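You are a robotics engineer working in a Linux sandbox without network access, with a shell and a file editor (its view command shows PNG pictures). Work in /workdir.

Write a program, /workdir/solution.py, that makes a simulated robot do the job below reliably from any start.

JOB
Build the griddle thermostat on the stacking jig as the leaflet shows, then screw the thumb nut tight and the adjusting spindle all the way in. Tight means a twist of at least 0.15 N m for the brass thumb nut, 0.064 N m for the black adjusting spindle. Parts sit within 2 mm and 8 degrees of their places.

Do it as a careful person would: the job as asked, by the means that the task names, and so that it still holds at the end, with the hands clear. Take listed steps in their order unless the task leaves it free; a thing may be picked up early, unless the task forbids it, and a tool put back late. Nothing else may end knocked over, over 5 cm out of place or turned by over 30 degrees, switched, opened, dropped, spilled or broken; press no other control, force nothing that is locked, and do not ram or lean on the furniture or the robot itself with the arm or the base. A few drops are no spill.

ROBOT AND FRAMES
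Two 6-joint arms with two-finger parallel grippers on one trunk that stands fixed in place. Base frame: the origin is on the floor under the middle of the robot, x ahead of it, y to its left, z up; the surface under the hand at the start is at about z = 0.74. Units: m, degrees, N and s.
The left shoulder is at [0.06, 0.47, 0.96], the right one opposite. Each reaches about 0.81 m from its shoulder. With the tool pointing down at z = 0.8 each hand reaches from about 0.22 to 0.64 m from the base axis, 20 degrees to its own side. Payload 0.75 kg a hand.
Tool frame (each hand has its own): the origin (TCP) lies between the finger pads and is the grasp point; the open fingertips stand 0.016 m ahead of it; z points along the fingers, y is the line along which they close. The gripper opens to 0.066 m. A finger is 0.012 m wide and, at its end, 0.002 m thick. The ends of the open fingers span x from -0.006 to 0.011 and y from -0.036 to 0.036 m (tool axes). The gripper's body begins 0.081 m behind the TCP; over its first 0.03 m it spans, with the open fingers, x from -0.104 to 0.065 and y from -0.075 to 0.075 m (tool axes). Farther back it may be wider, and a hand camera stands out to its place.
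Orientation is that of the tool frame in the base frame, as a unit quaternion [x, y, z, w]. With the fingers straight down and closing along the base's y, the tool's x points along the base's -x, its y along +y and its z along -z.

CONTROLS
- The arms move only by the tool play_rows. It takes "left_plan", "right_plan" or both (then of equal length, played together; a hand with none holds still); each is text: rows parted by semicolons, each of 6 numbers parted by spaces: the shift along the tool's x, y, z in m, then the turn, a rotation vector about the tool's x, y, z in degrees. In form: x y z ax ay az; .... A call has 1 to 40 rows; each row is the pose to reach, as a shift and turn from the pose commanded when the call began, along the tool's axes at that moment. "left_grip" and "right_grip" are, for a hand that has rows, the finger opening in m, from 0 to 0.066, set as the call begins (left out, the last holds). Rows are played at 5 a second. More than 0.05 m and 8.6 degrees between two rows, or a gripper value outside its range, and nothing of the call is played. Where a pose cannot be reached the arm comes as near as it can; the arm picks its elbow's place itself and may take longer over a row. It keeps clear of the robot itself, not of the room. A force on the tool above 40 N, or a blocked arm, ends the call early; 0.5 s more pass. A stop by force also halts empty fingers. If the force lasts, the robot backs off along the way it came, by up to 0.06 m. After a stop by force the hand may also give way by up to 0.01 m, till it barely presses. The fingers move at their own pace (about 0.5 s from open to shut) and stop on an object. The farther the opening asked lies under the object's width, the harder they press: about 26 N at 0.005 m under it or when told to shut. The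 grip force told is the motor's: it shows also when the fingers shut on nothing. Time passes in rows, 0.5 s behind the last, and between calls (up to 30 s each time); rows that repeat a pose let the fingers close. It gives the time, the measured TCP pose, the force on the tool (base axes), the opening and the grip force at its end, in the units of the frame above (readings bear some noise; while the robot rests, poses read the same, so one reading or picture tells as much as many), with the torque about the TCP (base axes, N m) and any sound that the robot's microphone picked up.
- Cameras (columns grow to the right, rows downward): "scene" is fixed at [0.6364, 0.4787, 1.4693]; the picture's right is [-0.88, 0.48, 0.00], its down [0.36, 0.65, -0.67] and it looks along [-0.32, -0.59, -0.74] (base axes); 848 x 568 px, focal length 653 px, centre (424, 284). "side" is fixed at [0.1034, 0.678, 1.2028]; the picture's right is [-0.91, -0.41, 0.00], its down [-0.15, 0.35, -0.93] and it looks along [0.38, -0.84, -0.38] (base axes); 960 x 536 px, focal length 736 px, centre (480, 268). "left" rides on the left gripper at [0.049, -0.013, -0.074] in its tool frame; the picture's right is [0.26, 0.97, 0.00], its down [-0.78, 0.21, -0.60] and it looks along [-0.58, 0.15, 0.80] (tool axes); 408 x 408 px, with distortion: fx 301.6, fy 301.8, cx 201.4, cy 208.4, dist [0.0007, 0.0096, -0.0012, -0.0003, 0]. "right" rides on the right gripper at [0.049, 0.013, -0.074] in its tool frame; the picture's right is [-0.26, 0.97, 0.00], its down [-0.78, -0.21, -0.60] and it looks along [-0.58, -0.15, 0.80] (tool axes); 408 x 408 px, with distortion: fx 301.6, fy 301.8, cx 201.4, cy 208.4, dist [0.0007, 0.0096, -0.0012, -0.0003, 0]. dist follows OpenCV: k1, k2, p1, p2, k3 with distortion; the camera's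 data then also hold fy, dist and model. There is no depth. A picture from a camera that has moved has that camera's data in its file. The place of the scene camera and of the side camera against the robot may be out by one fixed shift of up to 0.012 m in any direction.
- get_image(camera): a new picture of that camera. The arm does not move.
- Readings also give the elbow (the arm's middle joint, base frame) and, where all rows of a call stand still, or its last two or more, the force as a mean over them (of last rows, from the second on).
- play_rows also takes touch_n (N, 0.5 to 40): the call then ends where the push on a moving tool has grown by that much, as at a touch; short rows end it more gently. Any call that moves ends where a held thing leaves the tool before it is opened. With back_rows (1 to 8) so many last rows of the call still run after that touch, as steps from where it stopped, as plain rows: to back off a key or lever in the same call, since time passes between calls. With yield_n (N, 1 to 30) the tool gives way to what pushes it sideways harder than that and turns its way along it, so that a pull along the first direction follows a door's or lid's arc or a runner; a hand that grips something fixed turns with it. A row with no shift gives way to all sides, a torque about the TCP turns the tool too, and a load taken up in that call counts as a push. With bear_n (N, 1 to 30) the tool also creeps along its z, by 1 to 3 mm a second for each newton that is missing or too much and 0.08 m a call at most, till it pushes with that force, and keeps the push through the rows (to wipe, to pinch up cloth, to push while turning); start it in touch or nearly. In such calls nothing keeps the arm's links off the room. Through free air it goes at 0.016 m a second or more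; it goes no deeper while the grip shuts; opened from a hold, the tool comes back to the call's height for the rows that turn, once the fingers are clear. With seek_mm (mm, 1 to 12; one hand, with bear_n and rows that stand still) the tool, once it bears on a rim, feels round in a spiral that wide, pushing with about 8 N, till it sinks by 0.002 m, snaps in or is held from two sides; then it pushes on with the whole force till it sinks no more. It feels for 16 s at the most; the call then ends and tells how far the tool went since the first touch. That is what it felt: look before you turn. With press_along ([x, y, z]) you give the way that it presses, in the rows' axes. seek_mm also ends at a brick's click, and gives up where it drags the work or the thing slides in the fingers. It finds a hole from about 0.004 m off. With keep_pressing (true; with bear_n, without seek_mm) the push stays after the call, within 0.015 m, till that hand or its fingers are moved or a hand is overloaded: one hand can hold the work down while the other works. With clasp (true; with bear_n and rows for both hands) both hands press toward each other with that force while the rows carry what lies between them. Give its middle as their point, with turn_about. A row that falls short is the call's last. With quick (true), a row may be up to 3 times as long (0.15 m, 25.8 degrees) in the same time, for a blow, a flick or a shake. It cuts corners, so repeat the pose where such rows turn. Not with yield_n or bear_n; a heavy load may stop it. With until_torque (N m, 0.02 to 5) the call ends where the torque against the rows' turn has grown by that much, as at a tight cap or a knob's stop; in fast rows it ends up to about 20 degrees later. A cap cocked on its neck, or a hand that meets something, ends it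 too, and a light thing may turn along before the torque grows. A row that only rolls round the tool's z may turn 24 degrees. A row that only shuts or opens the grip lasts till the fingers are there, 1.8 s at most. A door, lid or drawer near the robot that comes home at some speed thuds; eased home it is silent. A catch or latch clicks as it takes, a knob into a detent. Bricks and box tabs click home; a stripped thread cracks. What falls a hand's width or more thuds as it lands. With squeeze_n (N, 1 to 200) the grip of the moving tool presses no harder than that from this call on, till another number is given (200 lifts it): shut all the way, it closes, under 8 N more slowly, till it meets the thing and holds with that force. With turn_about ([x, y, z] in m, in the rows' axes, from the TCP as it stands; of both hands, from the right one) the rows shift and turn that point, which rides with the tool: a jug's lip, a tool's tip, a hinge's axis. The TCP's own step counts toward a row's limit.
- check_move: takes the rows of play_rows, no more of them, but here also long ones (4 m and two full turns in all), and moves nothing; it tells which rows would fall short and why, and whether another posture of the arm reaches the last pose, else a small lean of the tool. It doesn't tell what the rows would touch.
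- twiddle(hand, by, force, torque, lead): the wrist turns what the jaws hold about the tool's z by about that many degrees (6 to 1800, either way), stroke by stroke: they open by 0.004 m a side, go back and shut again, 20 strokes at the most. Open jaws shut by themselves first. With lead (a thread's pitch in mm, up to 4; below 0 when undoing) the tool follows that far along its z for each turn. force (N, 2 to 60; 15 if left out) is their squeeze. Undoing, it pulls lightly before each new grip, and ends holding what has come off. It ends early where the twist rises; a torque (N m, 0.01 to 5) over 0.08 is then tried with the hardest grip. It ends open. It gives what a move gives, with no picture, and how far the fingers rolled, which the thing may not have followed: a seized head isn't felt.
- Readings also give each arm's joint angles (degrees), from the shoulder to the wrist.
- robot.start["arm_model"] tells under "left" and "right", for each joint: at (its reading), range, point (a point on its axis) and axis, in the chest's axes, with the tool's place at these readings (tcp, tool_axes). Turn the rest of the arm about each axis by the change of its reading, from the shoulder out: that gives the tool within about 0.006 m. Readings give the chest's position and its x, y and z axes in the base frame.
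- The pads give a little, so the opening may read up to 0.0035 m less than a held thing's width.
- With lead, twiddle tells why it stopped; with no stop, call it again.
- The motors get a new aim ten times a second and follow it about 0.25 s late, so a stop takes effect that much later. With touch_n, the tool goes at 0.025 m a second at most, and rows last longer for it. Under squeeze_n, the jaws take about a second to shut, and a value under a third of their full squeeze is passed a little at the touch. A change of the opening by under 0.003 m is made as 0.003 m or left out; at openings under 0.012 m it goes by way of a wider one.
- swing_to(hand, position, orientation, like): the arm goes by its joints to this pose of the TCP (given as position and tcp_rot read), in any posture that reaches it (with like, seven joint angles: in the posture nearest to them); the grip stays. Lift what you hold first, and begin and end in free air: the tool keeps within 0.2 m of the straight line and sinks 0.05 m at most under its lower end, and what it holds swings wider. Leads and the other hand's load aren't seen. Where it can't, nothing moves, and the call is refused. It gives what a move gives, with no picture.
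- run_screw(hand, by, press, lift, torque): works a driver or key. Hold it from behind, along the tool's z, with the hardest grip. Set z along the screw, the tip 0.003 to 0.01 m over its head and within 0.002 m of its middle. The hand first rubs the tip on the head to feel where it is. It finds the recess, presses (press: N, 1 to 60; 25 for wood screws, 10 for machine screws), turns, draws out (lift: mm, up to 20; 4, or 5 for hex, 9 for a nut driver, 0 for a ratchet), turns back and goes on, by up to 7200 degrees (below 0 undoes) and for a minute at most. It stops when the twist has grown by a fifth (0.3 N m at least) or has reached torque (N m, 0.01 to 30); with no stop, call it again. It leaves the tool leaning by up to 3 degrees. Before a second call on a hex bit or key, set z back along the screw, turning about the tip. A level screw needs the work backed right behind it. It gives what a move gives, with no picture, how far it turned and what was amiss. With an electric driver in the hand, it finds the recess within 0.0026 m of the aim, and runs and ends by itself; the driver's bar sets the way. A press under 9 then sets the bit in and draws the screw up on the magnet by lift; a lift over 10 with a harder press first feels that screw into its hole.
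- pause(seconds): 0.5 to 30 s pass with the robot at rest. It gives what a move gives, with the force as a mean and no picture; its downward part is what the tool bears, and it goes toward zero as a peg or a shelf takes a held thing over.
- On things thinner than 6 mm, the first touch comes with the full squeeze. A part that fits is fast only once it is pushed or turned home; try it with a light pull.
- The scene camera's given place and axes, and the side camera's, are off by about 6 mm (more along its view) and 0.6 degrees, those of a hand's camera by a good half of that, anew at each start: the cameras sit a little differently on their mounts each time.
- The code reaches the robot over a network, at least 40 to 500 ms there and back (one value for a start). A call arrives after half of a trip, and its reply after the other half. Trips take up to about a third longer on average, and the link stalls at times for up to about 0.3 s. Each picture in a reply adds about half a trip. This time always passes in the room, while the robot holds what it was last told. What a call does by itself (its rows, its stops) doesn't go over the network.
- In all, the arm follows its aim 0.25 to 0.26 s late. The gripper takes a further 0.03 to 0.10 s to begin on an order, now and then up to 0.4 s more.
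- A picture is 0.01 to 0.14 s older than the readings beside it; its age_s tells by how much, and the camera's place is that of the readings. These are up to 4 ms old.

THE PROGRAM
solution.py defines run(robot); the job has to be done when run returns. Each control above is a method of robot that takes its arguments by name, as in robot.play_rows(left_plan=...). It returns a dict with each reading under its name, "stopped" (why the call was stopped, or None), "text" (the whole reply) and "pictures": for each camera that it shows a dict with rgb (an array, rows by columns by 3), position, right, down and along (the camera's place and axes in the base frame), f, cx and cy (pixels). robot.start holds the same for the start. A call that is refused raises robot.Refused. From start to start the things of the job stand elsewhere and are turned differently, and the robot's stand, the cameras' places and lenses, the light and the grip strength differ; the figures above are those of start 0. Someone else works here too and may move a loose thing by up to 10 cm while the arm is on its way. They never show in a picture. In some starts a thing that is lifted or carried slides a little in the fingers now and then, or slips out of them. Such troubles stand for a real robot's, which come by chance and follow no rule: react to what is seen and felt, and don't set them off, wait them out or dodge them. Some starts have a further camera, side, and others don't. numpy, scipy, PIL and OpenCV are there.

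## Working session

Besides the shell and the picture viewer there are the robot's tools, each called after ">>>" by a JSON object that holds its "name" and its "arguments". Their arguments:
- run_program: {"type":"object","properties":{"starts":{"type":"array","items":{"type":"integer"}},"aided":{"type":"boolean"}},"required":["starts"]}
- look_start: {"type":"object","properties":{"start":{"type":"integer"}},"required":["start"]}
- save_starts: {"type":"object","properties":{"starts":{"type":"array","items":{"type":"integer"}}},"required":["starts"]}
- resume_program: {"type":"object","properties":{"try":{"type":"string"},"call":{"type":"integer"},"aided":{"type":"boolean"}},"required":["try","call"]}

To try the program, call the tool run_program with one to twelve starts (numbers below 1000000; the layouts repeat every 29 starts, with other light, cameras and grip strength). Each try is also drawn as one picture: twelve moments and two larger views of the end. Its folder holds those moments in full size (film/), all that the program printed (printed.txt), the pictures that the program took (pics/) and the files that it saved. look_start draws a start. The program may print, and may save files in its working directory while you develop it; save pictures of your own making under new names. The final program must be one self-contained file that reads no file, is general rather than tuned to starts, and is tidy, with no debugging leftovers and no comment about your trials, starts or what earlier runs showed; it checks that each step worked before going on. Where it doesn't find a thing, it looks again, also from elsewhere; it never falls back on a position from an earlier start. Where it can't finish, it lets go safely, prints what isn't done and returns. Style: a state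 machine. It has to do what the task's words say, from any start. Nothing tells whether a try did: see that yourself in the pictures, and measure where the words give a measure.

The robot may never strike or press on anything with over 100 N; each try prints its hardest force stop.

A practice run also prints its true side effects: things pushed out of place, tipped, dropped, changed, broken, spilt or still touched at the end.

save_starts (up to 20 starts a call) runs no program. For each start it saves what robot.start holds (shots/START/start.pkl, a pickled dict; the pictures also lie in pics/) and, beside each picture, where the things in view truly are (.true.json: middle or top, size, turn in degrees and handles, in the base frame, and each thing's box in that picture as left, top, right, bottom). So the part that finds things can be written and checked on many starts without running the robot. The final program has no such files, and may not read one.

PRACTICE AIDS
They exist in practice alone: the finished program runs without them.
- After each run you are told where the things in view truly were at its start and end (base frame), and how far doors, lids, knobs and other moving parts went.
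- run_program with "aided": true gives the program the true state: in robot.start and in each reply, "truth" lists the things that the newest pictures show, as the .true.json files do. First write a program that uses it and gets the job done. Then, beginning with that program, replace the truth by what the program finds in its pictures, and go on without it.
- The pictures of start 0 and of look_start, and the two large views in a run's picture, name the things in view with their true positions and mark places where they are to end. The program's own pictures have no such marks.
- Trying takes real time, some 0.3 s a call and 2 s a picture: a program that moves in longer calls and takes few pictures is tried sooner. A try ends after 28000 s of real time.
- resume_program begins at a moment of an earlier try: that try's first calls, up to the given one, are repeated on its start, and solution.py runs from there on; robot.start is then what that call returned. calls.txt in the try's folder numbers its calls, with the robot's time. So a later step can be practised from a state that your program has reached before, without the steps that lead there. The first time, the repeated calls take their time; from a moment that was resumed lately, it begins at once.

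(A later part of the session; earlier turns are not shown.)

View /workdir/v/m0.png

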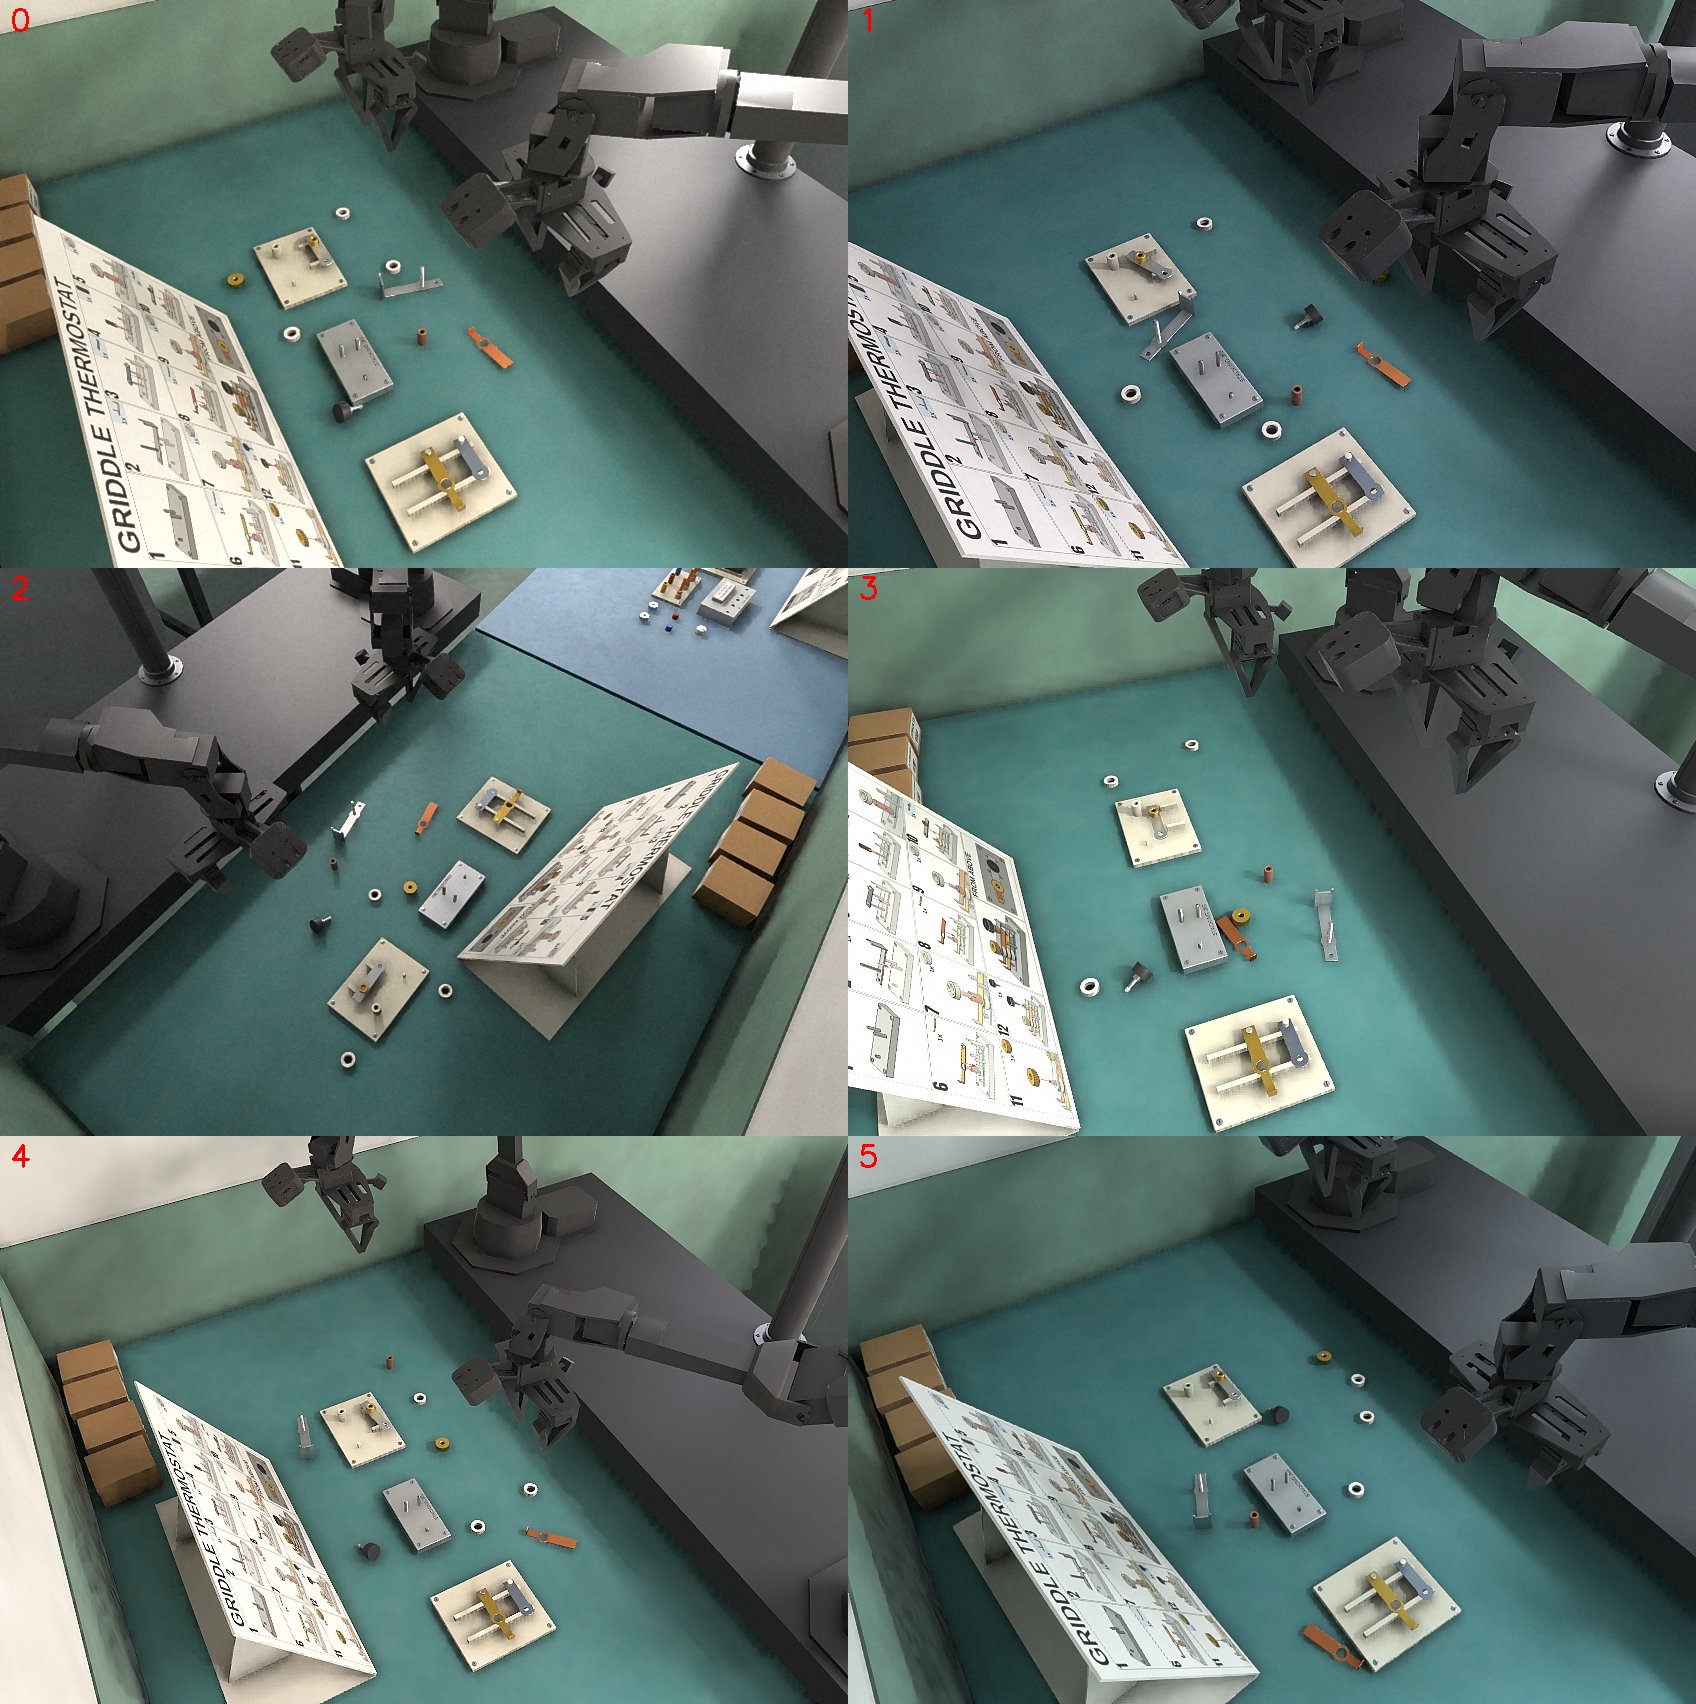

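```bash
cd /workdir; cat > /tmp/a.py <<'E'
import json,glob,collections
D=collections.defaultdict(list)
for i in range(40):
    th={}
    for f in glob.glob(f'shots/{i}/pics/*.true.json'):
        for t in json.load(open(f))['things']:
            th[(t['name'],tuple(t['centre']))]=t
    for k,t in th.items(): D[k[0]].append((i,t))
for n,l in D.items():
    print(n,len(l))
    for i,t in l:
        if i<31 and (n!='white ceramic ring' or True): print('   ',i,t['centre'],t['size'],t['yaw'],t['tilt'],t['foot_top_z'],{k:v for k,v in t.items() if k not in('name','centre','size','yaw','tilt','foot_top_z','box')})
E
python3 /tmp/a.py | cut -c1-110
```

```text
stud bracket 40
    0 [0.36, -0.109, 0.762] [0.092, 0.024, 0.044] -14.0 0 [0.74, 0.784] {}
    1 [0.507, -0.122, 0.762] [0.092, 0.024, 0.044] -155.0 0 [0.74, 0.784] {}
    2 [0.294, -0.009, 0.762] [0.092, 0.024, 0.044] -78.0 0 [0.74, 0.784] {}
    3 [0.327, -0.013, 0.762] [0.092, 0.024, 0.044] -106.0 0 [0.74, 0.784] {}
    4 [0.586, -0.26, 0.762] [0.092, 0.024, 0.044] 76.0 0 [0.74, 0.784] {}
    5 [0.592, -0.081, 0.762] [0.092, 0.024, 0.044] 64.0 0 [0.74, 0.784] {}
    6 [0.568, -0.101, 0.762] [0.092, 0.024, 0.044] 95.0 0 [0.74, 0.784] {}
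    7 [0.231, -0.336, 0.762] [0.092, 0.024, 0.044] -93.0 0 [0.74, 0.784] {}
    8 [0.347, -0.066, 0.762] [0.092, 0.024, 0.044] -30.0 0 [0.74, 0.784] {}
    9 [0.314, -0.191, 0.762] [0.092, 0.024, 0.044] 34.0 0 [0.74, 0.784] {}
    10 [0.591, 0.043, 0.762] [0.092, 0.024, 0.044] -127.0 0 [0.74, 0.784] {}
    11 [0.396, 0.013, 0.762] [0.092, 0.024, 0.044] -151.0 0 [0.74, 0.784] {}
    12 [0.39, -0.072, 0.762] [0.092, 0.024, 0.044] -34.0 0 [0.74, 0.784] {}
    13 [0.367, 0.264, 0.762] [0.092, 0.024, 0.044] -103.0 0 [0.74, 0.784] {}
    14 [0.383, -0.03, 0.762] [0.092, 0.024, 0.044] -110.0 0 [0.74, 0.784] {}
    15 [0.242, -0.081, 0.762] [0.092, 0.024, 0.044] -51.0 0 [0.74, 0.784] {}
    16 [0.359, -0.071, 0.762] [0.092, 0.024, 0.044] 125.0 0 [0.74, 0.784] {}
    17 [0.37, -0.289, 0.762] [0.092, 0.024, 0.044] -117.0 0 [0.74, 0.784] {}
    18 [0.565, -0.021, 0.762] [0.092, 0.024, 0.044] -80.0 0 [0.74, 0.784] {}
    19 [0.3, 0.034, 0.762] [0.092, 0.024, 0.044] 140.0 0 [0.74, 0.784] {}
    20 [0.462, -0.041, 0.762] [0.092, 0.024, 0.044] -180.0 0 [0.74, 0.784] {}
    21 [0.406, -0.076, 0.762] [0.092, 0.024, 0.044] 62.0 0 [0.74, 0.784] {}
    22 [0.438, -0.094, 0.762] [0.092, 0.024, 0.044] -42.0 0 [0.74, 0.784] {}
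    23 [0.374, 0.201, 0.762] [0.092, 0.024, 0.044] -154.0 0 [0.74, 0.784] {}
    24 [0.367, 0.08, 0.762] [0.092, 0.024, 0.044] 9.0 0 [0.74, 0.784] {}
    25 [0.333, -0.23, 0.762] [0.092, 0.024, 0.044] -20.0 0 [0.74, 0.784] {}
    26 [0.471, 0.103, 0.762] [0.092, 0.024, 0.044] -80.0 0 [0.74, 0.784] {}
    27 [0.326, 0.148, 0.762] [0.092, 0.024, 0.044] -16.0 0 [0.74, 0.784] {}
    28 [0.361, -0.009, 0.762] [0.092, 0.024, 0.044] 52.0 0 [0.74, 0.784] {}
    29 [0.36, -0.109, 0.762] [0.092, 0.024, 0.044] -14.0 0 [0.74, 0.784] {}
    30 [0.507, -0.122, 0.762] [0.092, 0.024, 0.044] -155.0 0 [0.74, 0.784] {}
grey bimetal strip 40
    0 [0.43, 0.177, 0.762] [0.06, 0.019, 0.009] -90.0 0 [0.757, 0.766] {}
    1 [0.43, 0.177, 0.762] [0.06, 0.019, 0.009] -90.0 0 [0.757, 0.766] {}
    2 [0.48, 0.177, 0.762] [0.06, 0.019, 0.009] -90.0 0 [0.757, 0.766] {}
    3 [0.43, 0.127, 0.762] [0.06, 0.019, 0.009] -90.0 0 [0.757, 0.766] {}
    4 [0.43, 0.177, 0.762] [0.06, 0.019, 0.009] -90.0 0 [0.757, 0.766] {}
    5 [0.43, 0.177, 0.762] [0.06, 0.019, 0.009] -90.0 0 [0.757, 0.766] {}
    6 [0.43, 0.127, 0.762] [0.06, 0.019, 0.009] -90.0 0 [0.757, 0.766] {}
    7 [0.43, 0.127, 0.762] [0.06, 0.019, 0.009] -90.0 0 [0.757, 0.766] {}
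    8 [0.43, 0.177, 0.762] [0.06, 0.019, 0.009] -90.0 0 [0.757, 0.766] {}
    9 [0.43, 0.177, 0.762] [0.06, 0.019, 0.009] -90.0 0 [0.757, 0.766] {}
    10 [0.43, 0.127, 0.762] [0.06, 0.019, 0.009] -90.0 0 [0.757, 0.766] {}
    11 [0.43, 0.177, 0.762] [0.06, 0.019, 0.009] -90.0 0 [0.757, 0.766] {}
    12 [0.435, 0.181, 0.762] [0.06, 0.019, 0.009] -97.0 0 [0.757, 0.766] {}
    13 [0.433, 0.178, 0.762] [0.06, 0.019, 0.009] -93.0 0 [0.757, 0.766] {}
    14 [0.43, 0.177, 0.762] [0.06, 0.019, 0.009] -90.0 0 [0.757, 0.766] {}
    15 [0.43, 0.127, 0.762] [0.06, 0.019, 0.009] -90.0 0 [0.757, 0.766] {}
    16 [0.436, 0.182, 0.762] [0.06, 0.019, 0.009] -83.0 0 [0.757, 0.766] {}
    17 [0.43, 0.177, 0.762] [0.06, 0.019, 0.009] -90.0 0 [0.757, 0.766] {}
    18 [0.43, 0.177, 0.762] [0.06, 0.019, 0.009] -90.0 0 [0.757, 0.766] {}
    19 [0.43, 0.177, 0.762] [0.06, 0.019, 0.009] -90.0 0 [0.757, 0.766] {}
    20 [0.43, 0.077, 0.762] [0.06, 0.019, 0.009] -90.0 0 [0.757, 0.766] {}
    21 [0.43, 0.177, 0.762] [0.06, 0.019, 0.009] -90.0 0 [0.757, 0.766] {}
    22 [0.43, 0.177, 0.762] [0.06, 0.019, 0.009] -90.0 0 [0.757, 0.766] {}
    23 [0.53, 0.177, 0.762] [0.06, 0.019, 0.009] -90.0 0 [0.757, 0.766] {}
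    24 [0.481, 0.176, 0.762] [0.06, 0.019, 0.009] -93.0 0 [0.757, 0.766] {}
    25 [0.43, 0.177, 0.762] [0.06, 0.019, 0.009] -90.0 0 [0.757, 0.766] {}
    26 [0.43, -0.023, 0.762] [0.06, 0.019, 0.009] -90.0 0 [0.757, 0.766] {}
    27 [0.43, 0.177, 0.762] [0.06, 0.019, 0.009] -90.0 0 [0.757, 0.766] {}
    28 [0.433, 0.184, 0.762] [0.06, 0.019, 0.009] -89.0 0 [0.757, 0.766] {}
    29 [0.43, 0.177, 0.762] [0.06, 0.019, 0.009] -90.0 0 [0.757, 0.766] {}
    30 [0.43, 0.177, 0.762] [0.06, 0.019, 0.009] -90.0 0 [0.757, 0.766] {}
brown ceramic tube 40
    0 [0.395, -0.013, 0.753] [0.012, 0.011, 0.026] -175.0 0 [0.74, 0.766] {}
    1 [0.427, 0.052, 0.753] [0.012, 0.011, 0.026] 12.0 0 [0.74, 0.766] {}
    2 [0.337, -0.104, 0.753] [0.012, 0.011, 0.026] -9.0 0 [0.74, 0.766] {}
    3 [0.369, -0.124, 0.753] [0.012, 0.011, 0.026] 97.0 0 [0.74, 0.766] {}
    4 [0.381, -0.347, 0.753] [0.012, 0.011, 0.026] 25.0 0 [0.74, 0.766] {}
    5 [0.551, -0.008, 0.753] [0.012, 0.011, 0.026] 59.0 0 [0.74, 0.766] {}
    6 [0.454, -0.381, 0.753] [0.012, 0.011, 0.026] 21.0 0 [0.74, 0.766] {}
    7 [0.287, -0.412, 0.753] [0.012, 0.011, 0.026] -126.0 0 [0.74, 0.766] {}
    8 [0.436, 0.023, 0.746] [0.012, 0.011, 0.026] -129.0 90 [0.738, 0.754] {}
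    9 [0.414, -0.039, 0.753] [0.012, 0.011, 0.026] 109.0 0 [0.74, 0.766] {}
    10 [0.336, -0.057, 0.753] [0.012, 0.011, 0.026] -95.0 0 [0.74, 0.766] {}
    11 [0.535, 0.062, 0.753] [0.012, 0.011, 0.026] -50.0 0 [0.74, 0.766] {}
    12 [0.382, 0.092, 0.753] [0.012, 0.011, 0.026] -113.0 0 [0.74, 0.766] {}
    13 [0.572, -0.225, 0.753] [0.012, 0.011, 0.026] -36.0 0 [0.74, 0.766] {}
    14 [0.424, -0.12, 0.753] [0.012, 0.011, 0.026] -138.0 0 [0.74, 0.766] {}
    15 [0.332, -0.244, 0.753] [0.012, 0.011, 0.026] 46.0 0 [0.74, 0.766] {}
    16 [0.364, 0.035, 0.753] [0.012, 0.011, 0.026] -58.0 0 [0.74, 0.766] {}
    17 [0.427, -0.019, 0.753] [0.012, 0.011, 0.026] 40.0 0 [0.74, 0.766] {}
    18 [0.41, 0.08, 0.753] [0.012, 0.011, 0.026] 95.0 0 [0.74, 0.766] {}
    19 [0.503, 0.174, 0.761] [0.012, 0.011, 0.026] 136.0 0 [0.748, 0.774] {}
    20 [0.562, -0.12, 0.753] [0.012, 0.011, 0.026] 24.0 0 [0.74, 0.766] {}
    21 [0.332, -0.088, 0.753] [0.012, 0.011, 0.026] 175.0 0 [0.74, 0.766] {}
    22 [0.572, -0.387, 0.753] [0.012, 0.011, 0.026] 10.0 0 [0.74, 0.766] {}
    23 [0.619, 0.091, 0.746] [0.012, 0.011, 0.026] -8.0 90 [0.74, 0.751] {}
    24 [0.596, -0.117, 0.753] [0.012, 0.011, 0.026] 72.0 0 [0.74, 0.766] {}
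    25 [0.55, -0.138, 0.753] [0.012, 0.011, 0.026] -158.0 0 [0.74, 0.766] {}
    26 [0.618, -0.225, 0.753] [0.012, 0.011, 0.026] 74.0 0 [0.74, 0.766] {}
    27 [0.584, -0.038, 0.753] [0.012, 0.011, 0.026] 149.0 0 [0.74, 0.766] {}
    28 [0.368, 0.099, 0.753] [0.012, 0.011, 0.026] 33.0 0 [0.74, 0.766] {}
    29 [0.395, -0.013, 0.753] [0.012, 0.011, 0.026] -175.0 0 [0.74, 0.766] {}
    30 [0.427, 0.052, 0.753] [0.012, 0.011, 0.026] 12.0 0 [0.74, 0.766] {}
white ceramic ring 120
    0 [0.549, -0.11, 0.744] [0.022, 0.021, 0.008] 30.0 0 [0.74, 0.748] {}
    0 [0.366, -0.159, 0.744] [0.022, 0.021, 0.008] 169.0 0 [0.74, 0.748] {}
    0 [0.384, -0.309, 0.744] [0.022, 0.021, 0.008] -8.0 0 [0.74, 0.748] {}
    1 [0.475, 0.071, 0.744] [0.022, 0.021, 0.008] 49.0 0 [0.74, 0.748] {}
    1 [0.364, -0.276, 0.744] [0.022, 0.021, 0.008] 97.0 0 [0.74, 0.748] {}
    1 [0.586, -0.06, 0.744] [0.022, 0.021, 0.008] -68.0 0 [0.74, 0.748] {}
    2 [0.432, -0.106, 0.744] [0.022, 0.021, 0.008] 156.0 0 [0.74, 0.748] {}
    2 [0.574, -0.345, 0.744] [0.022, 0.021, 0.008] -7.0 0 [0.74, 0.748] {}
    2 [0.631, -0.171, 0.744] [0.022, 0.021, 0.008] -107.0 0 [0.74, 0.748] {}
    3 [0.634, -0.032, 0.744] [0.022, 0.021, 0.008] -67.0 0 [0.74, 0.748] {}
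    3 [0.538, -0.406, 0.744] [0.022, 0.021, 0.008] -143.0 0 [0.74, 0.748] {}
    3 [0.39, -0.454, 0.744] [0.022, 0.021, 0.008] 171.0 0 [0.74, 0.748] {}
    4 [0.305, 0.015, 0.744] [0.022, 0.021, 0.008] 142.0 0 [0.74, 0.748] {}
    4 [0.371, -0.246, 0.744] [0.022, 0.021, 0.008] 19.0 0 [0.74, 0.748] {}
    4 [0.416, 0.038, 0.744] [0.022, 0.021, 0.008] -12.0 0 [0.74, 0.748] {}
    5 [0.402, 0.024, 0.744] [0.022, 0.021, 0.008] -170.0 0 [0.74, 0.748] {}
    5 [0.268, -0.145, 0.744] [0.022, 0.021, 0.008] 34.0 0 [0.74, 0.748] {}
    5 [0.306, -0.074, 0.744] [0.022, 0.021, 0.008] -63.0 0 [0.74, 0.748] {}
    6 [0.364, -0.01, 0.744] [0.022, 0.021, 0.008] -166.0 0 [0.74, 0.748] {}
    6 [0.417, -0.062, 0.744] [0.022, 0.021, 0.008] 135.0 0 [0.74, 0.748] {}
    6 [0.327, -0.101, 0.744] [0.022, 0.021, 0.008] 176.0 0 [0.74, 0.748] {}
    7 [0.546, -0.017, 0.744] [0.022, 0.021, 0.008] 100.0 0 [0.74, 0.748] {}
    7 [0.55, -0.144, 0.744] [0.022, 0.021, 0.008] -165.0 0 [0.74, 0.748] {}
    7 [0.449, -0.445, 0.744] [0.022, 0.021, 0.008] 102.0 0 [0.74, 0.748] {}
    8 [0.613, -0.359, 0.744] [0.022, 0.021, 0.008] -144.0 0 [0.74, 0.748] {}
    8 [0.548, -0.111, 0.744] [0.022, 0.021, 0.008] 23.0 0 [0.74, 0.748] {}
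    8 [0.547, 0.067, 0.744] [0.022, 0.021, 0.008] -105.0 0 [0.74, 0.748] {}
    9 [0.338, 0.016, 0.744] [0.022, 0.021, 0.008] -153.0 0 [0.74, 0.748] {}
    9 [0.474, 0.07, 0.744] [0.022, 0.021, 0.008] 19.0 0 [0.74, 0.748] {}
    9 [0.59, -0.124, 0.744] [0.022, 0.021, 0.008] -95.0 0 [0.74, 0.748] {}
    10 [0.392, -0.013, 0.744] [0.022, 0.021, 0.008] 58.0 0 [0.74, 0.748] {}
    10 [0.263, -0.148, 0.744] [0.022, 0.021, 0.008] -51.0 0 [0.74, 0.748] {}
    10 [0.28, -0.286, 0.744] [0.022, 0.021, 0.008] -9.0 0 [0.74, 0.748] {}
    11 [0.372, -0.25, 0.744] [0.022, 0.021, 0.008] 91.0 0 [0.74, 0.748] {}
    11 [0.581, -0.041, 0.744] [0.022, 0.021, 0.008] 0.0 0 [0.74, 0.748] {}
    11 [0.579, -0.1, 0.744] [0.022, 0.021, 0.008] -76.0 0 [0.74, 0.748] {}
    12 [0.425, -0.398, 0.744] [0.022, 0.021, 0.008] 130.0 0 [0.74, 0.748] {}
    12 [0.594, -0.243, 0.744] [0.022, 0.021, 0.008] -26.0 0 [0.74, 0.748] {}
    12 [0.584, -0.334, 0.744] [0.022, 0.021, 0.008] 2.0 0 [0.74, 0.748] {}
    13 [0.567, -0.101, 0.744] [0.022, 0.021, 0.008] -133.0 0 [0.74, 0.748] {}
    13 [0.458, -0.124, 0.744] [0.022, 0.021, 0.008] -55.0 0 [0.74, 0.748] {}
    13 [0.504, -0.346, 0.744] [0.022, 0.021, 0.008] 92.0 0 [0.74, 0.748] {}
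    14 [0.308, -0.063, 0.744] [0.022, 0.021, 0.008] -31.0 0 [0.74, 0.748] {}
    14 [0.319, -0.277, 0.744] [0.022, 0.021, 0.008] 173.0 0 [0.74, 0.748] {}
    14 [0.593, -0.188, 0.744] [0.022, 0.021, 0.008] 43.0 0 [0.74, 0.748] {}
    15 [0.411, -0.193, 0.744] [0.022, 0.021, 0.008] 28.0 0 [0.74, 0.748] {}
    15 [0.559, -0.136, 0.744] [0.022, 0.021, 0.008] -45.0 0 [0.74, 0.748] {}
    15 [0.386, -0.047, 0.744] [0.022, 0.021, 0.008] 25.0 0 [0.74, 0.748] {}
    16 [0.545, 0.073, 0.744] [0.022, 0.021, 0.008] -157.0 0 [0.74, 0.748] {}
    16 [0.271, -0.202, 0.744] [0.022, 0.021, 0.008] 19.0 0 [0.74, 0.748] {}
    16 [0.598, -0.163, 0.744] [0.022, 0.021, 0.008] -89.0 0 [0.74, 0.748] {}
    17 [0.354, 0.024, 0.744] [0.022, 0.021, 0.008] 24.0 0 [0.74, 0.748] {}
    17 [0.597, -0.053, 0.744] [0.022, 0.021, 0.008] 176.0 0 [0.74, 0.748] {}
    17 [0.417, -0.118, 0.744] [0.022, 0.021, 0.008] 0.0 0 [0.74, 0.748] {}
    18 [0.508, 0.076, 0.744] [0.022, 0.021, 0.008] -36.0 0 [0.74, 0.748] {}
    18 [0.34, -0.022, 0.744] [0.022, 0.021, 0.008] -141.0 0 [0.74, 0.748] {}
    18 [0.418, -0.323, 0.744] [0.022, 0.021, 0.008] 132.0 0 [0.74, 0.748] {}
    19 [0.387, -0.344, 0.744] [0.022, 0.021, 0.008] 67.0 0 [0.74, 0.748] {}
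    19 [0.35, -0.253, 0.744] [0.022, 0.021, 0.008] -76.0 0 [0.74, 0.748] {}
    19 [0.547, -0.113, 0.744] [0.022, 0.021, 0.008] 158.0 0 [0.74, 0.748] {}
    20 [0.4, -0.175, 0.744] [0.022, 0.021, 0.008] -168.0 0 [0.74, 0.748] {}
    20 [0.443, -0.22, 0.744] [0.022, 0.021, 0.008] -20.0 0 [0.74, 0.748] {}
    20 [0.389, -0.245, 0.744] [0.022, 0.021, 0.008] 80.0 0 [0.74, 0.748] {}
    21 [0.573, 0.008, 0.744] [0.022, 0.021, 0.008] -58.0 0 [0.74, 0.748] {}
    21 [0.445, -0.335, 0.744] [0.022, 0.021, 0.008] -177.0 0 [0.74, 0.748] {}
    21 [0.324, -0.204, 0.744] [0.022, 0.021, 0.008] -168.0 0 [0.74, 0.748] {}
    22 [0.393, -0.246, 0.744] [0.022, 0.021, 0.008] -133.0 0 [0.74, 0.748] {}
    22 [0.585, 0.001, 0.744] [0.022, 0.021, 0.008] 151.0 0 [0.74, 0.748] {}
    22 [0.614, -0.087, 0.744] [0.022, 0.021, 0.008] 133.0 0 [0.74, 0.748] {}
    23 [0.461, 0.106, 0.744] [0.022, 0.021, 0.008] -113.0 0 [0.74, 0.748] {}
    23 [0.667, -0.116, 0.744] [0.022, 0.021, 0.008] 163.0 0 [0.74, 0.748] {}
    23 [0.389, 0.084, 0.744] [0.022, 0.021, 0.008] 99.0 0 [0.74, 0.748] {}
    24 [0.602, -0.334, 0.744] [0.022, 0.021, 0.008] 176.0 0 [0.74, 0.748] {}
    24 [0.497, -0.351, 0.744] [0.022, 0.021, 0.008] 46.0 0 [0.74, 0.748] {}
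    24 [0.429, 0.009, 0.744] [0.022, 0.021, 0.008] 173.0 0 [0.74, 0.748] {}
    25 [0.544, -0.352, 0.744] [0.022, 0.021, 0.008] -4.0 0 [0.74, 0.748] {}
    25 [0.356, -0.012, 0.744] [0.022, 0.021, 0.008] 27.0 0 [0.74, 0.748] {}
    25 [0.622, -0.152, 0.744] [0.022, 0.021, 0.008] -141.0 0 [0.74, 0.748] {}
    26 [0.385, -0.202, 0.744] [0.022, 0.021, 0.008] 153.0 0 [0.74, 0.748] {}
    26 [0.245, -0.366, 0.744] [0.022, 0.021, 0.008] 28.0 0 [0.74, 0.748] {}
    26 [0.382, -0.386, 0.744] [0.022, 0.021, 0.008] 136.0 0 [0.74, 0.748] {}
    27 [0.316, 0.018, 0.744] [0.022, 0.021, 0.008] -36.0 0 [0.74, 0.748] {}
    27 [0.391, 0.034, 0.744] [0.022, 0.021, 0.008] -2.0 0 [0.74, 0.748] {}
    27 [0.525, -0.124, 0.744] [0.022, 0.021, 0.008] -56.0 0 [0.74, 0.748] {}
    28 [0.354, -0.285, 0.744] [0.022, 0.021, 0.008] -152.0 0 [0.74, 0.748] {}
    28 [0.524, -0.111, 0.744] [0.022, 0.021, 0.008] 122.0 0 [0.74, 0.748] {}
    28 [0.287, -0.3, 0.744] [0.022, 0.021, 0.008] -13.0 0 [0.74, 0.748] {}
    29 [0.549, -0.11, 0.744] [0.022, 0.021, 0.008] 30.0 0 [0.74, 0.748] {}
    29 [0.366, -0.159, 0.744] [0.022, 0.021, 0.008] 169.0 0 [0.74, 0.748] {}
    29 [0.385, -0.309, 0.744] [0.022, 0.021, 0.008] -8.0 0 [0.74, 0.748] {}
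    30 [0.475, 0.071, 0.744] [0.022, 0.021, 0.008] 49.0 0 [0.74, 0.748] {}
    30 [0.364, -0.276, 0.744] [0.022, 0.021, 0.008] 97.0 0 [0.74, 0.748] {}
    30 [0.586, -0.061, 0.744] [0.022, 0.021, 0.008] -68.0 0 [0.74, 0.748] {}
brass contact spring 40
    0 [0.472, 0.184, 0.762] [0.085, 0.019, 0.011] -90.0 0 [0.757, 0.768] {}
    1 [0.472, 0.184, 0.762] [0.085, 0.019, 0.011] -90.0 0 [0.757, 0.768] {}
    2 [0.522, 0.184, 0.762] [0.085, 0.019, 0.011] -90.0 0 [0.757, 0.768] {}
    3 [0.472, 0.134, 0.762] [0.085, 0.019, 0.011] -90.0 0 [0.757, 0.768] {}
    4 [0.472, 0.184, 0.762] [0.085, 0.019, 0.011] -90.0 0 [0.757, 0.768] {}
    5 [0.472, 0.184, 0.762] [0.085, 0.019, 0.011] -90.0 0 [0.757, 0.768] {}
    6 [0.468, 0.134, 0.762] [0.085, 0.019, 0.011] -87.0 0 [0.757, 0.768] {}
    7 [0.472, 0.134, 0.762] [0.085, 0.019, 0.011] -90.0 0 [0.757, 0.768] {}
    8 [0.472, 0.184, 0.762] [0.085, 0.019, 0.011] -90.0 0 [0.757, 0.768] {}
    9 [0.472, 0.184, 0.762] [0.085, 0.019, 0.011] -90.0 0 [0.757, 0.768] {}
    10 [0.472, 0.134, 0.762] [0.085, 0.019, 0.011] -90.0 0 [0.757, 0.768] {}
    11 [0.483, 0.185, 0.762] [0.085, 0.019, 0.011] -93.0 0 [0.757, 0.768] {}
    12 [0.49, 0.184, 0.762] [0.085, 0.019, 0.011] -90.0 0 [0.757, 0.768] {}
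    13 [0.474, 0.183, 0.762] [0.085, 0.019, 0.011] -91.0 0 [0.757, 0.768] {}
    14 [0.472, 0.184, 0.762] [0.085, 0.019, 0.011] -90.0 0 [0.757, 0.768] {}
    15 [0.472, 0.134, 0.762] [0.085, 0.019, 0.011] -90.0 0 [0.757, 0.768] {}
    16 [0.485, 0.186, 0.762] [0.085, 0.019, 0.011] -93.0 0 [0.757, 0.768] {}
    17 [0.472, 0.184, 0.762] [0.085, 0.019, 0.011] -90.0 0 [0.757, 0.768] {}
    18 [0.472, 0.184, 0.762] [0.085, 0.019, 0.011] -90.0 0 [0.757, 0.768] {}
    19 [0.472, 0.184, 0.762] [0.085, 0.019, 0.011] -90.0 0 [0.757, 0.768] {}
    20 [0.472, 0.084, 0.762] [0.085, 0.019, 0.011] -90.0 0 [0.757, 0.768] {}
    21 [0.472, 0.184, 0.762] [0.085, 0.019, 0.011] -90.0 0 [0.757, 0.768] {}
    22 [0.472, 0.184, 0.762] [0.085, 0.019, 0.011] -90.0 0 [0.757, 0.768] {}
    23 [0.572, 0.184, 0.762] [0.085, 0.019, 0.011] -90.0 0 [0.757, 0.768] {}
    24 [0.522, 0.184, 0.762] [0.085, 0.019, 0.011] -90.0 0 [0.757, 0.768] {}
    25 [0.472, 0.184, 0.762] [0.085, 0.019, 0.011] -90.0 0 [0.757, 0.768] {}
    26 [0.472, -0.016, 0.762] [0.085, 0.019, 0.011] -90.0 0 [0.757, 0.768] {}
    27 [0.472, 0.184, 0.762] [0.085, 0.019, 0.011] -90.0 0 [0.757, 0.768] {}
    28 [0.495, 0.184, 0.762] [0.085, 0.019, 0.011] -86.0 0 [0.757, 0.768] {}
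    29 [0.472, 0.184, 0.762] [0.085, 0.019, 0.011] -90.0 0 [0.757, 0.768] {}
    30 [0.472, 0.184, 0.762] [0.085, 0.019, 0.011] -90.0 0 [0.757, 0.768] {}
copper contact spring 40
    0 [0.319, 0.043, 0.746] [0.076, 0.019, 0.015] 100.0 3 [0.736, 0.755] {}
    1 [0.31, 0.068, 0.746] [0.076, 0.019, 0.015] 100.0 3 [0.736, 0.755] {}
    2 [0.407, 0.078, 0.746] [0.076, 0.019, 0.015] 101.0 3 [0.736, 0.755] {}
    3 [0.442, -0.041, 0.746] [0.076, 0.019, 0.015] -74.0 3 [0.736, 0.755] {}
    4 [0.327, 0.108, 0.746] [0.076, 0.019, 0.015] 133.0 3 [0.736, 0.755] {}
    5 [0.563, 0.187, 0.746] [0.076, 0.019, 0.015] -69.0 3 [0.736, 0.755] {}
    6 [0.367, 0.059, 0.746] [0.076, 0.019, 0.015] 66.0 3 [0.736, 0.755] {}
    7 [0.308, -0.067, 0.746] [0.076, 0.019, 0.015] 6.0 3 [0.736, 0.755] {}
    8 [0.334, 0.099, 0.746] [0.076, 0.019, 0.015] -83.0 3 [0.736, 0.755] {}
    9 [0.565, -0.047, 0.746] [0.076, 0.019, 0.015] 105.0 3 [0.736, 0.755] {}
    10 [0.514, 0.129, 0.761] [0.076, 0.019, 0.015] -90.0 0 [0.753, 0.768] {}
    11 [0.398, -0.118, 0.746] [0.076, 0.019, 0.015] 20.0 3 [0.736, 0.755] {}
    12 [0.387, 0.003, 0.746] [0.076, 0.019, 0.015] 11.0 3 [0.736, 0.755] {}
    13 [0.337, 0.159, 0.746] [0.076, 0.019, 0.015] -160.0 3 [0.736, 0.755] {}
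    14 [0.515, -0.072, 0.758] [0.076, 0.019, 0.015] -20.0 0 [0.75, 0.765] {}
    15 [0.546, 0.118, 0.751] [0.076, 0.019, 0.015] 63.0 10 [0.739, 0.763] {}
    16 [0.451, -0.085, 0.746] [0.076, 0.019, 0.015] -56.0 3 [0.736, 0.755] {}
    17 [0.534, 0.047, 0.746] [0.076, 0.019, 0.015] 122.0 3 [0.736, 0.755] {}
    18 [0.355, -0.102, 0.746] [0.076, 0.019, 0.015] 149.0 3 [0.736, 0.755] {}
    19 [0.415, 0.043, 0.746] [0.076, 0.019, 0.015] -101.0 3 [0.736, 0.755] {}
    20 [0.304, -0.064, 0.746] [0.076, 0.019, 0.015] -68.0 3 [0.736, 0.755] {}
    21 [0.323, 0.052, 0.746] [0.076, 0.019, 0.015] 67.0 3 [0.736, 0.755] {}
    22 [0.411, 0.028, 0.746] [0.076, 0.019, 0.015] -148.0 3 [0.736, 0.755] {}
    23 [0.398, 0.064, 0.748] [0.076, 0.019, 0.015] -8.0 28 [0.736, 0.759] {}
    24 [0.513, 0.095, 0.746] [0.076, 0.019, 0.015] 167.0 3 [0.736, 0.755] {}
    25 [0.449, 0.095, 0.746] [0.076, 0.019, 0.015] -178.0 3 [0.736, 0.755] {}
    26 [0.318, -0.115, 0.746] [0.076, 0.019, 0.015] 42.0 3 [0.736, 0.755] {}
    27 [0.439, -0.074, 0.746] [0.076, 0.019, 0.015] -57.0 3 [0.736, 0.755] {}
    28 [0.466, 0.089, 0.746] [0.076, 0.019, 0.015] 163.0 3 [0.736, 0.755] {}
    29 [0.319, 0.043, 0.746] [0.076, 0.019, 0.015] 100.0 3 [0.736, 0.755] {}
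    30 [0.31, 0.068, 0.746] [0.076, 0.019, 0.015] 100.0 3 [0.736, 0.755] {}
steel top bridge 40
    0 [0.456, -0.235, 0.763] [0.076, 0.019, 0.012] -88.0 0 [0.757, 0.769] {}
    1 [0.475, -0.23, 0.763] [0.076, 0.019, 0.012] -69.0 0 [0.757, 0.769] {}
    2 [0.526, -0.233, 0.763] [0.076, 0.019, 0.012] -86.0 0 [0.757, 0.769] {}
    3 [0.491, -0.284, 0.754] [0.076, 0.019, 0.012] -90.0 0 [0.748, 0.76] {}
    4 [0.462, -0.236, 0.763] [0.076, 0.019, 0.012] -81.0 0 [0.757, 0.769] {}
    5 [0.458, -0.242, 0.763] [0.076, 0.019, 0.012] -89.0 0 [0.757, 0.769] {}
    6 [0.473, -0.267, 0.763] [0.076, 0.019, 0.012] -80.0 0 [0.757, 0.768] {}
    7 [0.492, -0.285, 0.758] [0.076, 0.019, 0.012] -78.0 42 [0.747, 0.769] {}
    8 [0.476, -0.227, 0.763] [0.076, 0.019, 0.012] -100.0 0 [0.757, 0.769] {}
    9 [0.462, -0.235, 0.763] [0.076, 0.019, 0.012] -80.0 0 [0.757, 0.769] {}
    10 [0.505, -0.267, 0.752] [0.076, 0.019, 0.012] -72.0 169 [0.739, 0.765] {}
    11 [0.48, -0.233, 0.763] [0.076, 0.019, 0.012] -94.0 0 [0.757, 0.769] {}
    12 [0.467, -0.229, 0.763] [0.076, 0.019, 0.012] -85.0 0 [0.757, 0.769] {}
    13 [0.489, -0.226, 0.754] [0.076, 0.019, 0.012] -86.0 0 [0.748, 0.76] {}
    14 [0.489, -0.219, 0.758] [0.076, 0.019, 0.012] -89.0 34 [0.747, 0.768] {}
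    15 [0.491, -0.292, 0.754] [0.076, 0.019, 0.012] -90.0 0 [0.748, 0.76] {}
    16 [0.477, -0.217, 0.763] [0.076, 0.019, 0.012] -100.0 0 [0.757, 0.768] {}
    17 [0.486, -0.231, 0.76] [0.076, 0.019, 0.012] -76.0 10 [0.748, 0.772] {}
    18 [0.47, -0.227, 0.763] [0.076, 0.019, 0.012] -97.0 0 [0.757, 0.769] {}
    19 [0.494, -0.235, 0.754] [0.076, 0.019, 0.012] -92.0 0 [0.748, 0.76] {}
    20 [0.492, -0.322, 0.754] [0.076, 0.019, 0.012] -76.0 0 [0.748, 0.76] {}
    21 [0.498, -0.242, 0.752] [0.076, 0.019, 0.012] -100.0 169 [0.739, 0.765] {}
    22 [0.503, -0.217, 0.754] [0.076, 0.019, 0.012] -78.0 0 [0.748, 0.76] {}
    23 [0.568, -0.217, 0.763] [0.076, 0.019, 0.012] -82.0 0 [0.757, 0.768] {}
    24 [0.536, -0.23, 0.759] [0.076, 0.019, 0.012] -103.0 8 [0.748, 0.77] {}
    25 [0.496, -0.238, 0.754] [0.076, 0.019, 0.012] -87.0 0 [0.748, 0.76] {}
    26 [0.46, -0.417, 0.762] [0.076, 0.019, 0.012] -84.0 13 [0.748, 0.777] {}
    27 [0.458, -0.243, 0.763] [0.076, 0.019, 0.012] -82.0 0 [0.757, 0.769] {}
    28 [0.495, -0.238, 0.754] [0.076, 0.019, 0.012] -103.0 0 [0.748, 0.76] {}
    29 [0.456, -0.235, 0.763] [0.076, 0.019, 0.012] -88.0 0 [0.757, 0.769] {}
    30 [0.475, -0.23, 0.763] [0.076, 0.019, 0.012] -69.0 0 [0.757, 0.769] {}
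brass thumb nut 40
    0 [0.587, -0.242, 0.746] [0.024, 0.023, 0.013] -34.0 0 [0.74, 0.753] {}
    1 [0.217, -0.056, 0.746] [0.024, 0.023, 0.013] -111.0 0 [0.74, 0.753] {}
    2 [0.475, -0.059, 0.746] [0.024, 0.023, 0.013] -174.0 0 [0.74, 0.753] {}
    3 [0.427, -0.069, 0.746] [0.024, 0.023, 0.013] 27.0 0 [0.74, 0.753] {}
    4 [0.387, -0.131, 0.746] [0.024, 0.023, 0.013] 86.0 0 [0.74, 0.753] {}
    5 [0.286, -0.214, 0.746] [0.024, 0.023, 0.013] -144.0 0 [0.74, 0.753] {}
    6 [0.392, -0.19, 0.746] [0.024, 0.023, 0.013] 60.0 0 [0.74, 0.753] {}
    7 [0.353, -0.317, 0.746] [0.024, 0.023, 0.013] -15.0 0 [0.74, 0.753] {}
    8 [0.279, -0.327, 0.746] [0.024, 0.023, 0.013] 148.0 0 [0.74, 0.753] {}
    9 [0.333, -0.385, 0.746] [0.024, 0.023, 0.013] 122.0 0 [0.74, 0.753] {}
    10 [0.54, -0.162, 0.746] [0.024, 0.023, 0.013] -7.0 0 [0.74, 0.753] {}
    11 [0.264, -0.135, 0.746] [0.024, 0.023, 0.013] 92.0 0 [0.74, 0.753] {}
    12 [0.323, -0.256, 0.746] [0.024, 0.023, 0.013] 179.0 0 [0.74, 0.753] {}
    13 [0.336, -0.092, 0.746] [0.024, 0.023, 0.013] 46.0 0 [0.74, 0.753] {}
    14 [0.319, -0.197, 0.746] [0.024, 0.023, 0.013] -15.0 0 [0.74, 0.753] {}
    15 [0.444, 0.022, 0.746] [0.024, 0.023, 0.013] -94.0 0 [0.74, 0.753] {}
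    16 [0.3, -0.247, 0.746] [0.024, 0.023, 0.013] 123.0 0 [0.74, 0.753] {}
    17 [0.306, -0.06, 0.746] [0.024, 0.023, 0.013] -160.0 0 [0.74, 0.753] {}
    18 [0.496, -0.126, 0.746] [0.024, 0.023, 0.013] -14.0 0 [0.74, 0.753] {}
    19 [0.258, -0.104, 0.746] [0.024, 0.023, 0.013] -60.0 0 [0.74, 0.753] {}
    20 [0.484, -0.474, 0.746] [0.024, 0.023, 0.013] 82.0 0 [0.74, 0.753] {}
    21 [0.396, -0.238, 0.746] [0.024, 0.023, 0.013] -167.0 0 [0.74, 0.753] {}
    22 [0.586, -0.282, 0.746] [0.024, 0.023, 0.013] -108.0 0 [0.74, 0.753] {}
    23 [0.619, -0.368, 0.746] [0.024, 0.023, 0.013] -164.0 0 [0.74, 0.753] {}
    24 [0.44, -0.21, 0.746] [0.024, 0.023, 0.013] -45.0 0 [0.74, 0.753] {}
    25 [0.402, -0.086, 0.746] [0.024, 0.023, 0.013] 96.0 0 [0.74, 0.753] {}
    26 [0.336, -0.257, 0.746] [0.024, 0.023, 0.013] -130.0 0 [0.74, 0.753] {}
    27 [0.32, -0.046, 0.746] [0.024, 0.023, 0.013] -123.0 0 [0.74, 0.753] {}
    28 [0.257, -0.141, 0.746] [0.024, 0.023, 0.013] -49.0 0 [0.74, 0.753] {}
    29 [0.587, -0.242, 0.746] [0.024, 0.023, 0.013] -34.0 0 [0.74, 0.753] {}
    30 [0.217, -0.056, 0.746] [0.024, 0.023, 0.013] -111.0 0 [0.74, 0.753] {}
black adjusting spindle 40
    0 [0.528, 0.043, 0.749] [0.026, 0.025, 0.036] 97.0 67 [0.73, 0.767] {}
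    1 [0.349, -0.04, 0.749] [0.026, 0.025, 0.036] -93.0 67 [0.73, 0.767] {}
    2 [0.394, -0.2, 0.749] [0.026, 0.025, 0.036] -9.0 67 [0.73, 0.767] {}
    3 [0.579, -0.021, 0.749] [0.026, 0.025, 0.036] -63.0 67 [0.73, 0.767] {}
    4 [0.587, -0.004, 0.749] [0.026, 0.025, 0.036] -158.0 67 [0.73, 0.767] {}
    5 [0.419, -0.156, 0.749] [0.026, 0.025, 0.036] -176.0 67 [0.73, 0.767] {}
    6 [0.427, -0.169, 0.752] [0.026, 0.025, 0.036] -22.0 90 [0.735, 0.77] {}
    7 [0.459, -0.084, 0.756] [0.026, 0.025, 0.036] -130.0 102 [0.74, 0.772] {}
    8 [0.488, 0.096, 0.752] [0.026, 0.025, 0.036] -75.0 90 [0.735, 0.77] {}
    9 [0.582, -0.206, 0.749] [0.026, 0.025, 0.036] 122.0 67 [0.73, 0.767] {}
    10 [0.432, -0.39, 0.749] [0.026, 0.025, 0.036] 125.0 67 [0.73, 0.767] {}
    11 [0.56, -0.227, 0.752] [0.026, 0.025, 0.036] 124.0 90 [0.74, 0.765] {}
    12 [0.539, 0.045, 0.749] [0.026, 0.025, 0.036] 97.0 67 [0.73, 0.767] {}
    13 [0.525, 0.015, 0.756] [0.026, 0.025, 0.036] 129.0 102 [0.74, 0.772] {}
    14 [0.508, -0.37, 0.749] [0.026, 0.025, 0.036] 124.0 67 [0.73, 0.767] {}
    15 [0.413, -0.397, 0.749] [0.026, 0.025, 0.036] 158.0 67 [0.73, 0.767] {}
    16 [0.404, -0.222, 0.749] [0.026, 0.025, 0.036] -103.0 67 [0.73, 0.767] {}
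    17 [0.371, -0.376, 0.749] [0.026, 0.025, 0.036] 106.0 67 [0.73, 0.767] {}
    18 [0.407, -0.249, 0.749] [0.026, 0.025, 0.036] -112.0 67 [0.73, 0.767] {}
    19 [0.366, -0.165, 0.749] [0.026, 0.025, 0.036] -32.0 67 [0.73, 0.767] {}
    20 [0.523, -0.219, 0.749] [0.026, 0.025, 0.036] -164.0 67 [0.73, 0.767] {}
    21 [0.524, 0.066, 0.749] [0.026, 0.025, 0.036] 50.0 67 [0.73, 0.767] {}
    22 [0.349, -0.051, 0.749] [0.026, 0.025, 0.036] -132.0 67 [0.73, 0.767] {}
    23 [0.433, -0.209, 0.749] [0.026, 0.025, 0.036] 115.0 67 [0.73, 0.767] {}
    24 [0.392, -0.142, 0.749] [0.026, 0.025, 0.036] -10.0 67 [0.73, 0.767] {}
    25 [0.42, -0.36, 0.749] [0.026, 0.025, 0.036] -67.0 67 [0.73, 0.767] {}
    26 [0.58, -0.19, 0.749] [0.026, 0.025, 0.036] -96.0 67 [0.73, 0.767] {}
    27 [0.58, -0.314, 0.749] [0.026, 0.025, 0.036] -24.0 67 [0.73, 0.767] {}
    28 [0.473, -0.349, 0.749] [0.026, 0.025, 0.036] 134.0 67 [0.73, 0.767] {}
    29 [0.528, 0.043, 0.749] [0.026, 0.025, 0.036] 97.0 67 [0.73, 0.767] {}
    30 [0.349, -0.04, 0.749] [0.026, 0.025, 0.036] -94.0 67 [0.73, 0.767] {}
leaflet 19
    0 [0.712, 0.025, 0.873] [0.42, 0.193, 0.265] -89.0 0 [0.74, 1.005] {}
    2 [0.736, 0.082, 0.873] [0.42, 0.193, 0.265] -97.0 0 [0.74, 1.005] {}
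    4 [0.753, -0.029, 0.873] [0.42, 0.193, 0.265] -90.0 0 [0.74, 1.005] {}
    7 [0.697, -0.063, 0.873] [0.42, 0.193, 0.265] -89.0 0 [0.74, 1.005] {}
    8 [0.695, 0.007, 0.873] [0.42, 0.193, 0.265] -93.0 0 [0.74, 1.005] {}
    9 [0.758, -0.018, 0.873] [0.42, 0.193, 0.265] -90.0 0 [0.74, 1.005] {}
    10 [0.761, -0.079, 0.873] [0.42, 0.193, 0.265] -94.0 0 [0.74, 1.005] {}
    14 [0.732, -0.028, 0.873] [0.42, 0.193, 0.265] -87.0 0 [0.74, 1.005] {}
    15 [0.719, -0.086, 0.873] [0.42, 0.193, 0.265] -84.0 0 [0.74, 1.005] {}
    19 [0.685, -0.116, 0.873] [0.42, 0.193, 0.265] -88.0 0 [0.74, 1.005] {}
    20 [0.718, -0.138, 0.873] [0.42, 0.193, 0.265] -95.0 0 [0.74, 1.005] {}
    27 [0.763, -0.032, 0.873] [0.42, 0.193, 0.265] -88.0 0 [0.74, 1.005] {}
    28 [0.692, -0.076, 0.873] [0.42, 0.193, 0.265] -87.0 0 [0.74, 1.005] {}
    29 [0.712, 0.025, 0.873] [0.42, 0.193, 0.265] -89.0 0 [0.74, 1.005] {}
```

```bash
cd /workdir; cat > /tmp/a.py <<'E'
import pickle, numpy as np, cv2, json, os
# top-down rectified views
def rect(p,z=0.748,res=0.001,x0=0.18,x1=0.72,y0=-0.52,y1=0.34):
    xs=np.arange(x1,x0,-res); ys=np.arange(y1,y0,-res)
    X,Y=np.meshgrid(xs,ys,indexing='ij')
    P=np.stack([X,Y,np.full_like(X,z)],-1)-p['position']
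    d=P@p['along']; u=p['cx']+p['f']*(P@p['right'])/d; v=p['cy']+p['f']*(P@p['down'])/d
    return cv2.remap(p['rgb'],u.astype('f4'),v.astype('f4'),cv2.INTER_CUBIC)
ims=[]
for i in range(29):
    s=pickle.load(open(f'shots/{i}/start.pkl','rb'))
    im=rect(s['pictures']['scene']); cv2.putText(im,str(i),(10,30),0,1,(255,0,0),2)
    ims.append(im)
ims.append(ims[0]*0)
for g in range(5):
    l=ims[g*6:g*6+6]
    m=np.vstack([np.hstack(l[k*2:k*2+2]) for k in range(3)])
    cv2.imwrite(f'v/m{g}.png',m[...,::-1])
E
python3 /tmp/a.py
```

```text
(no output)
```

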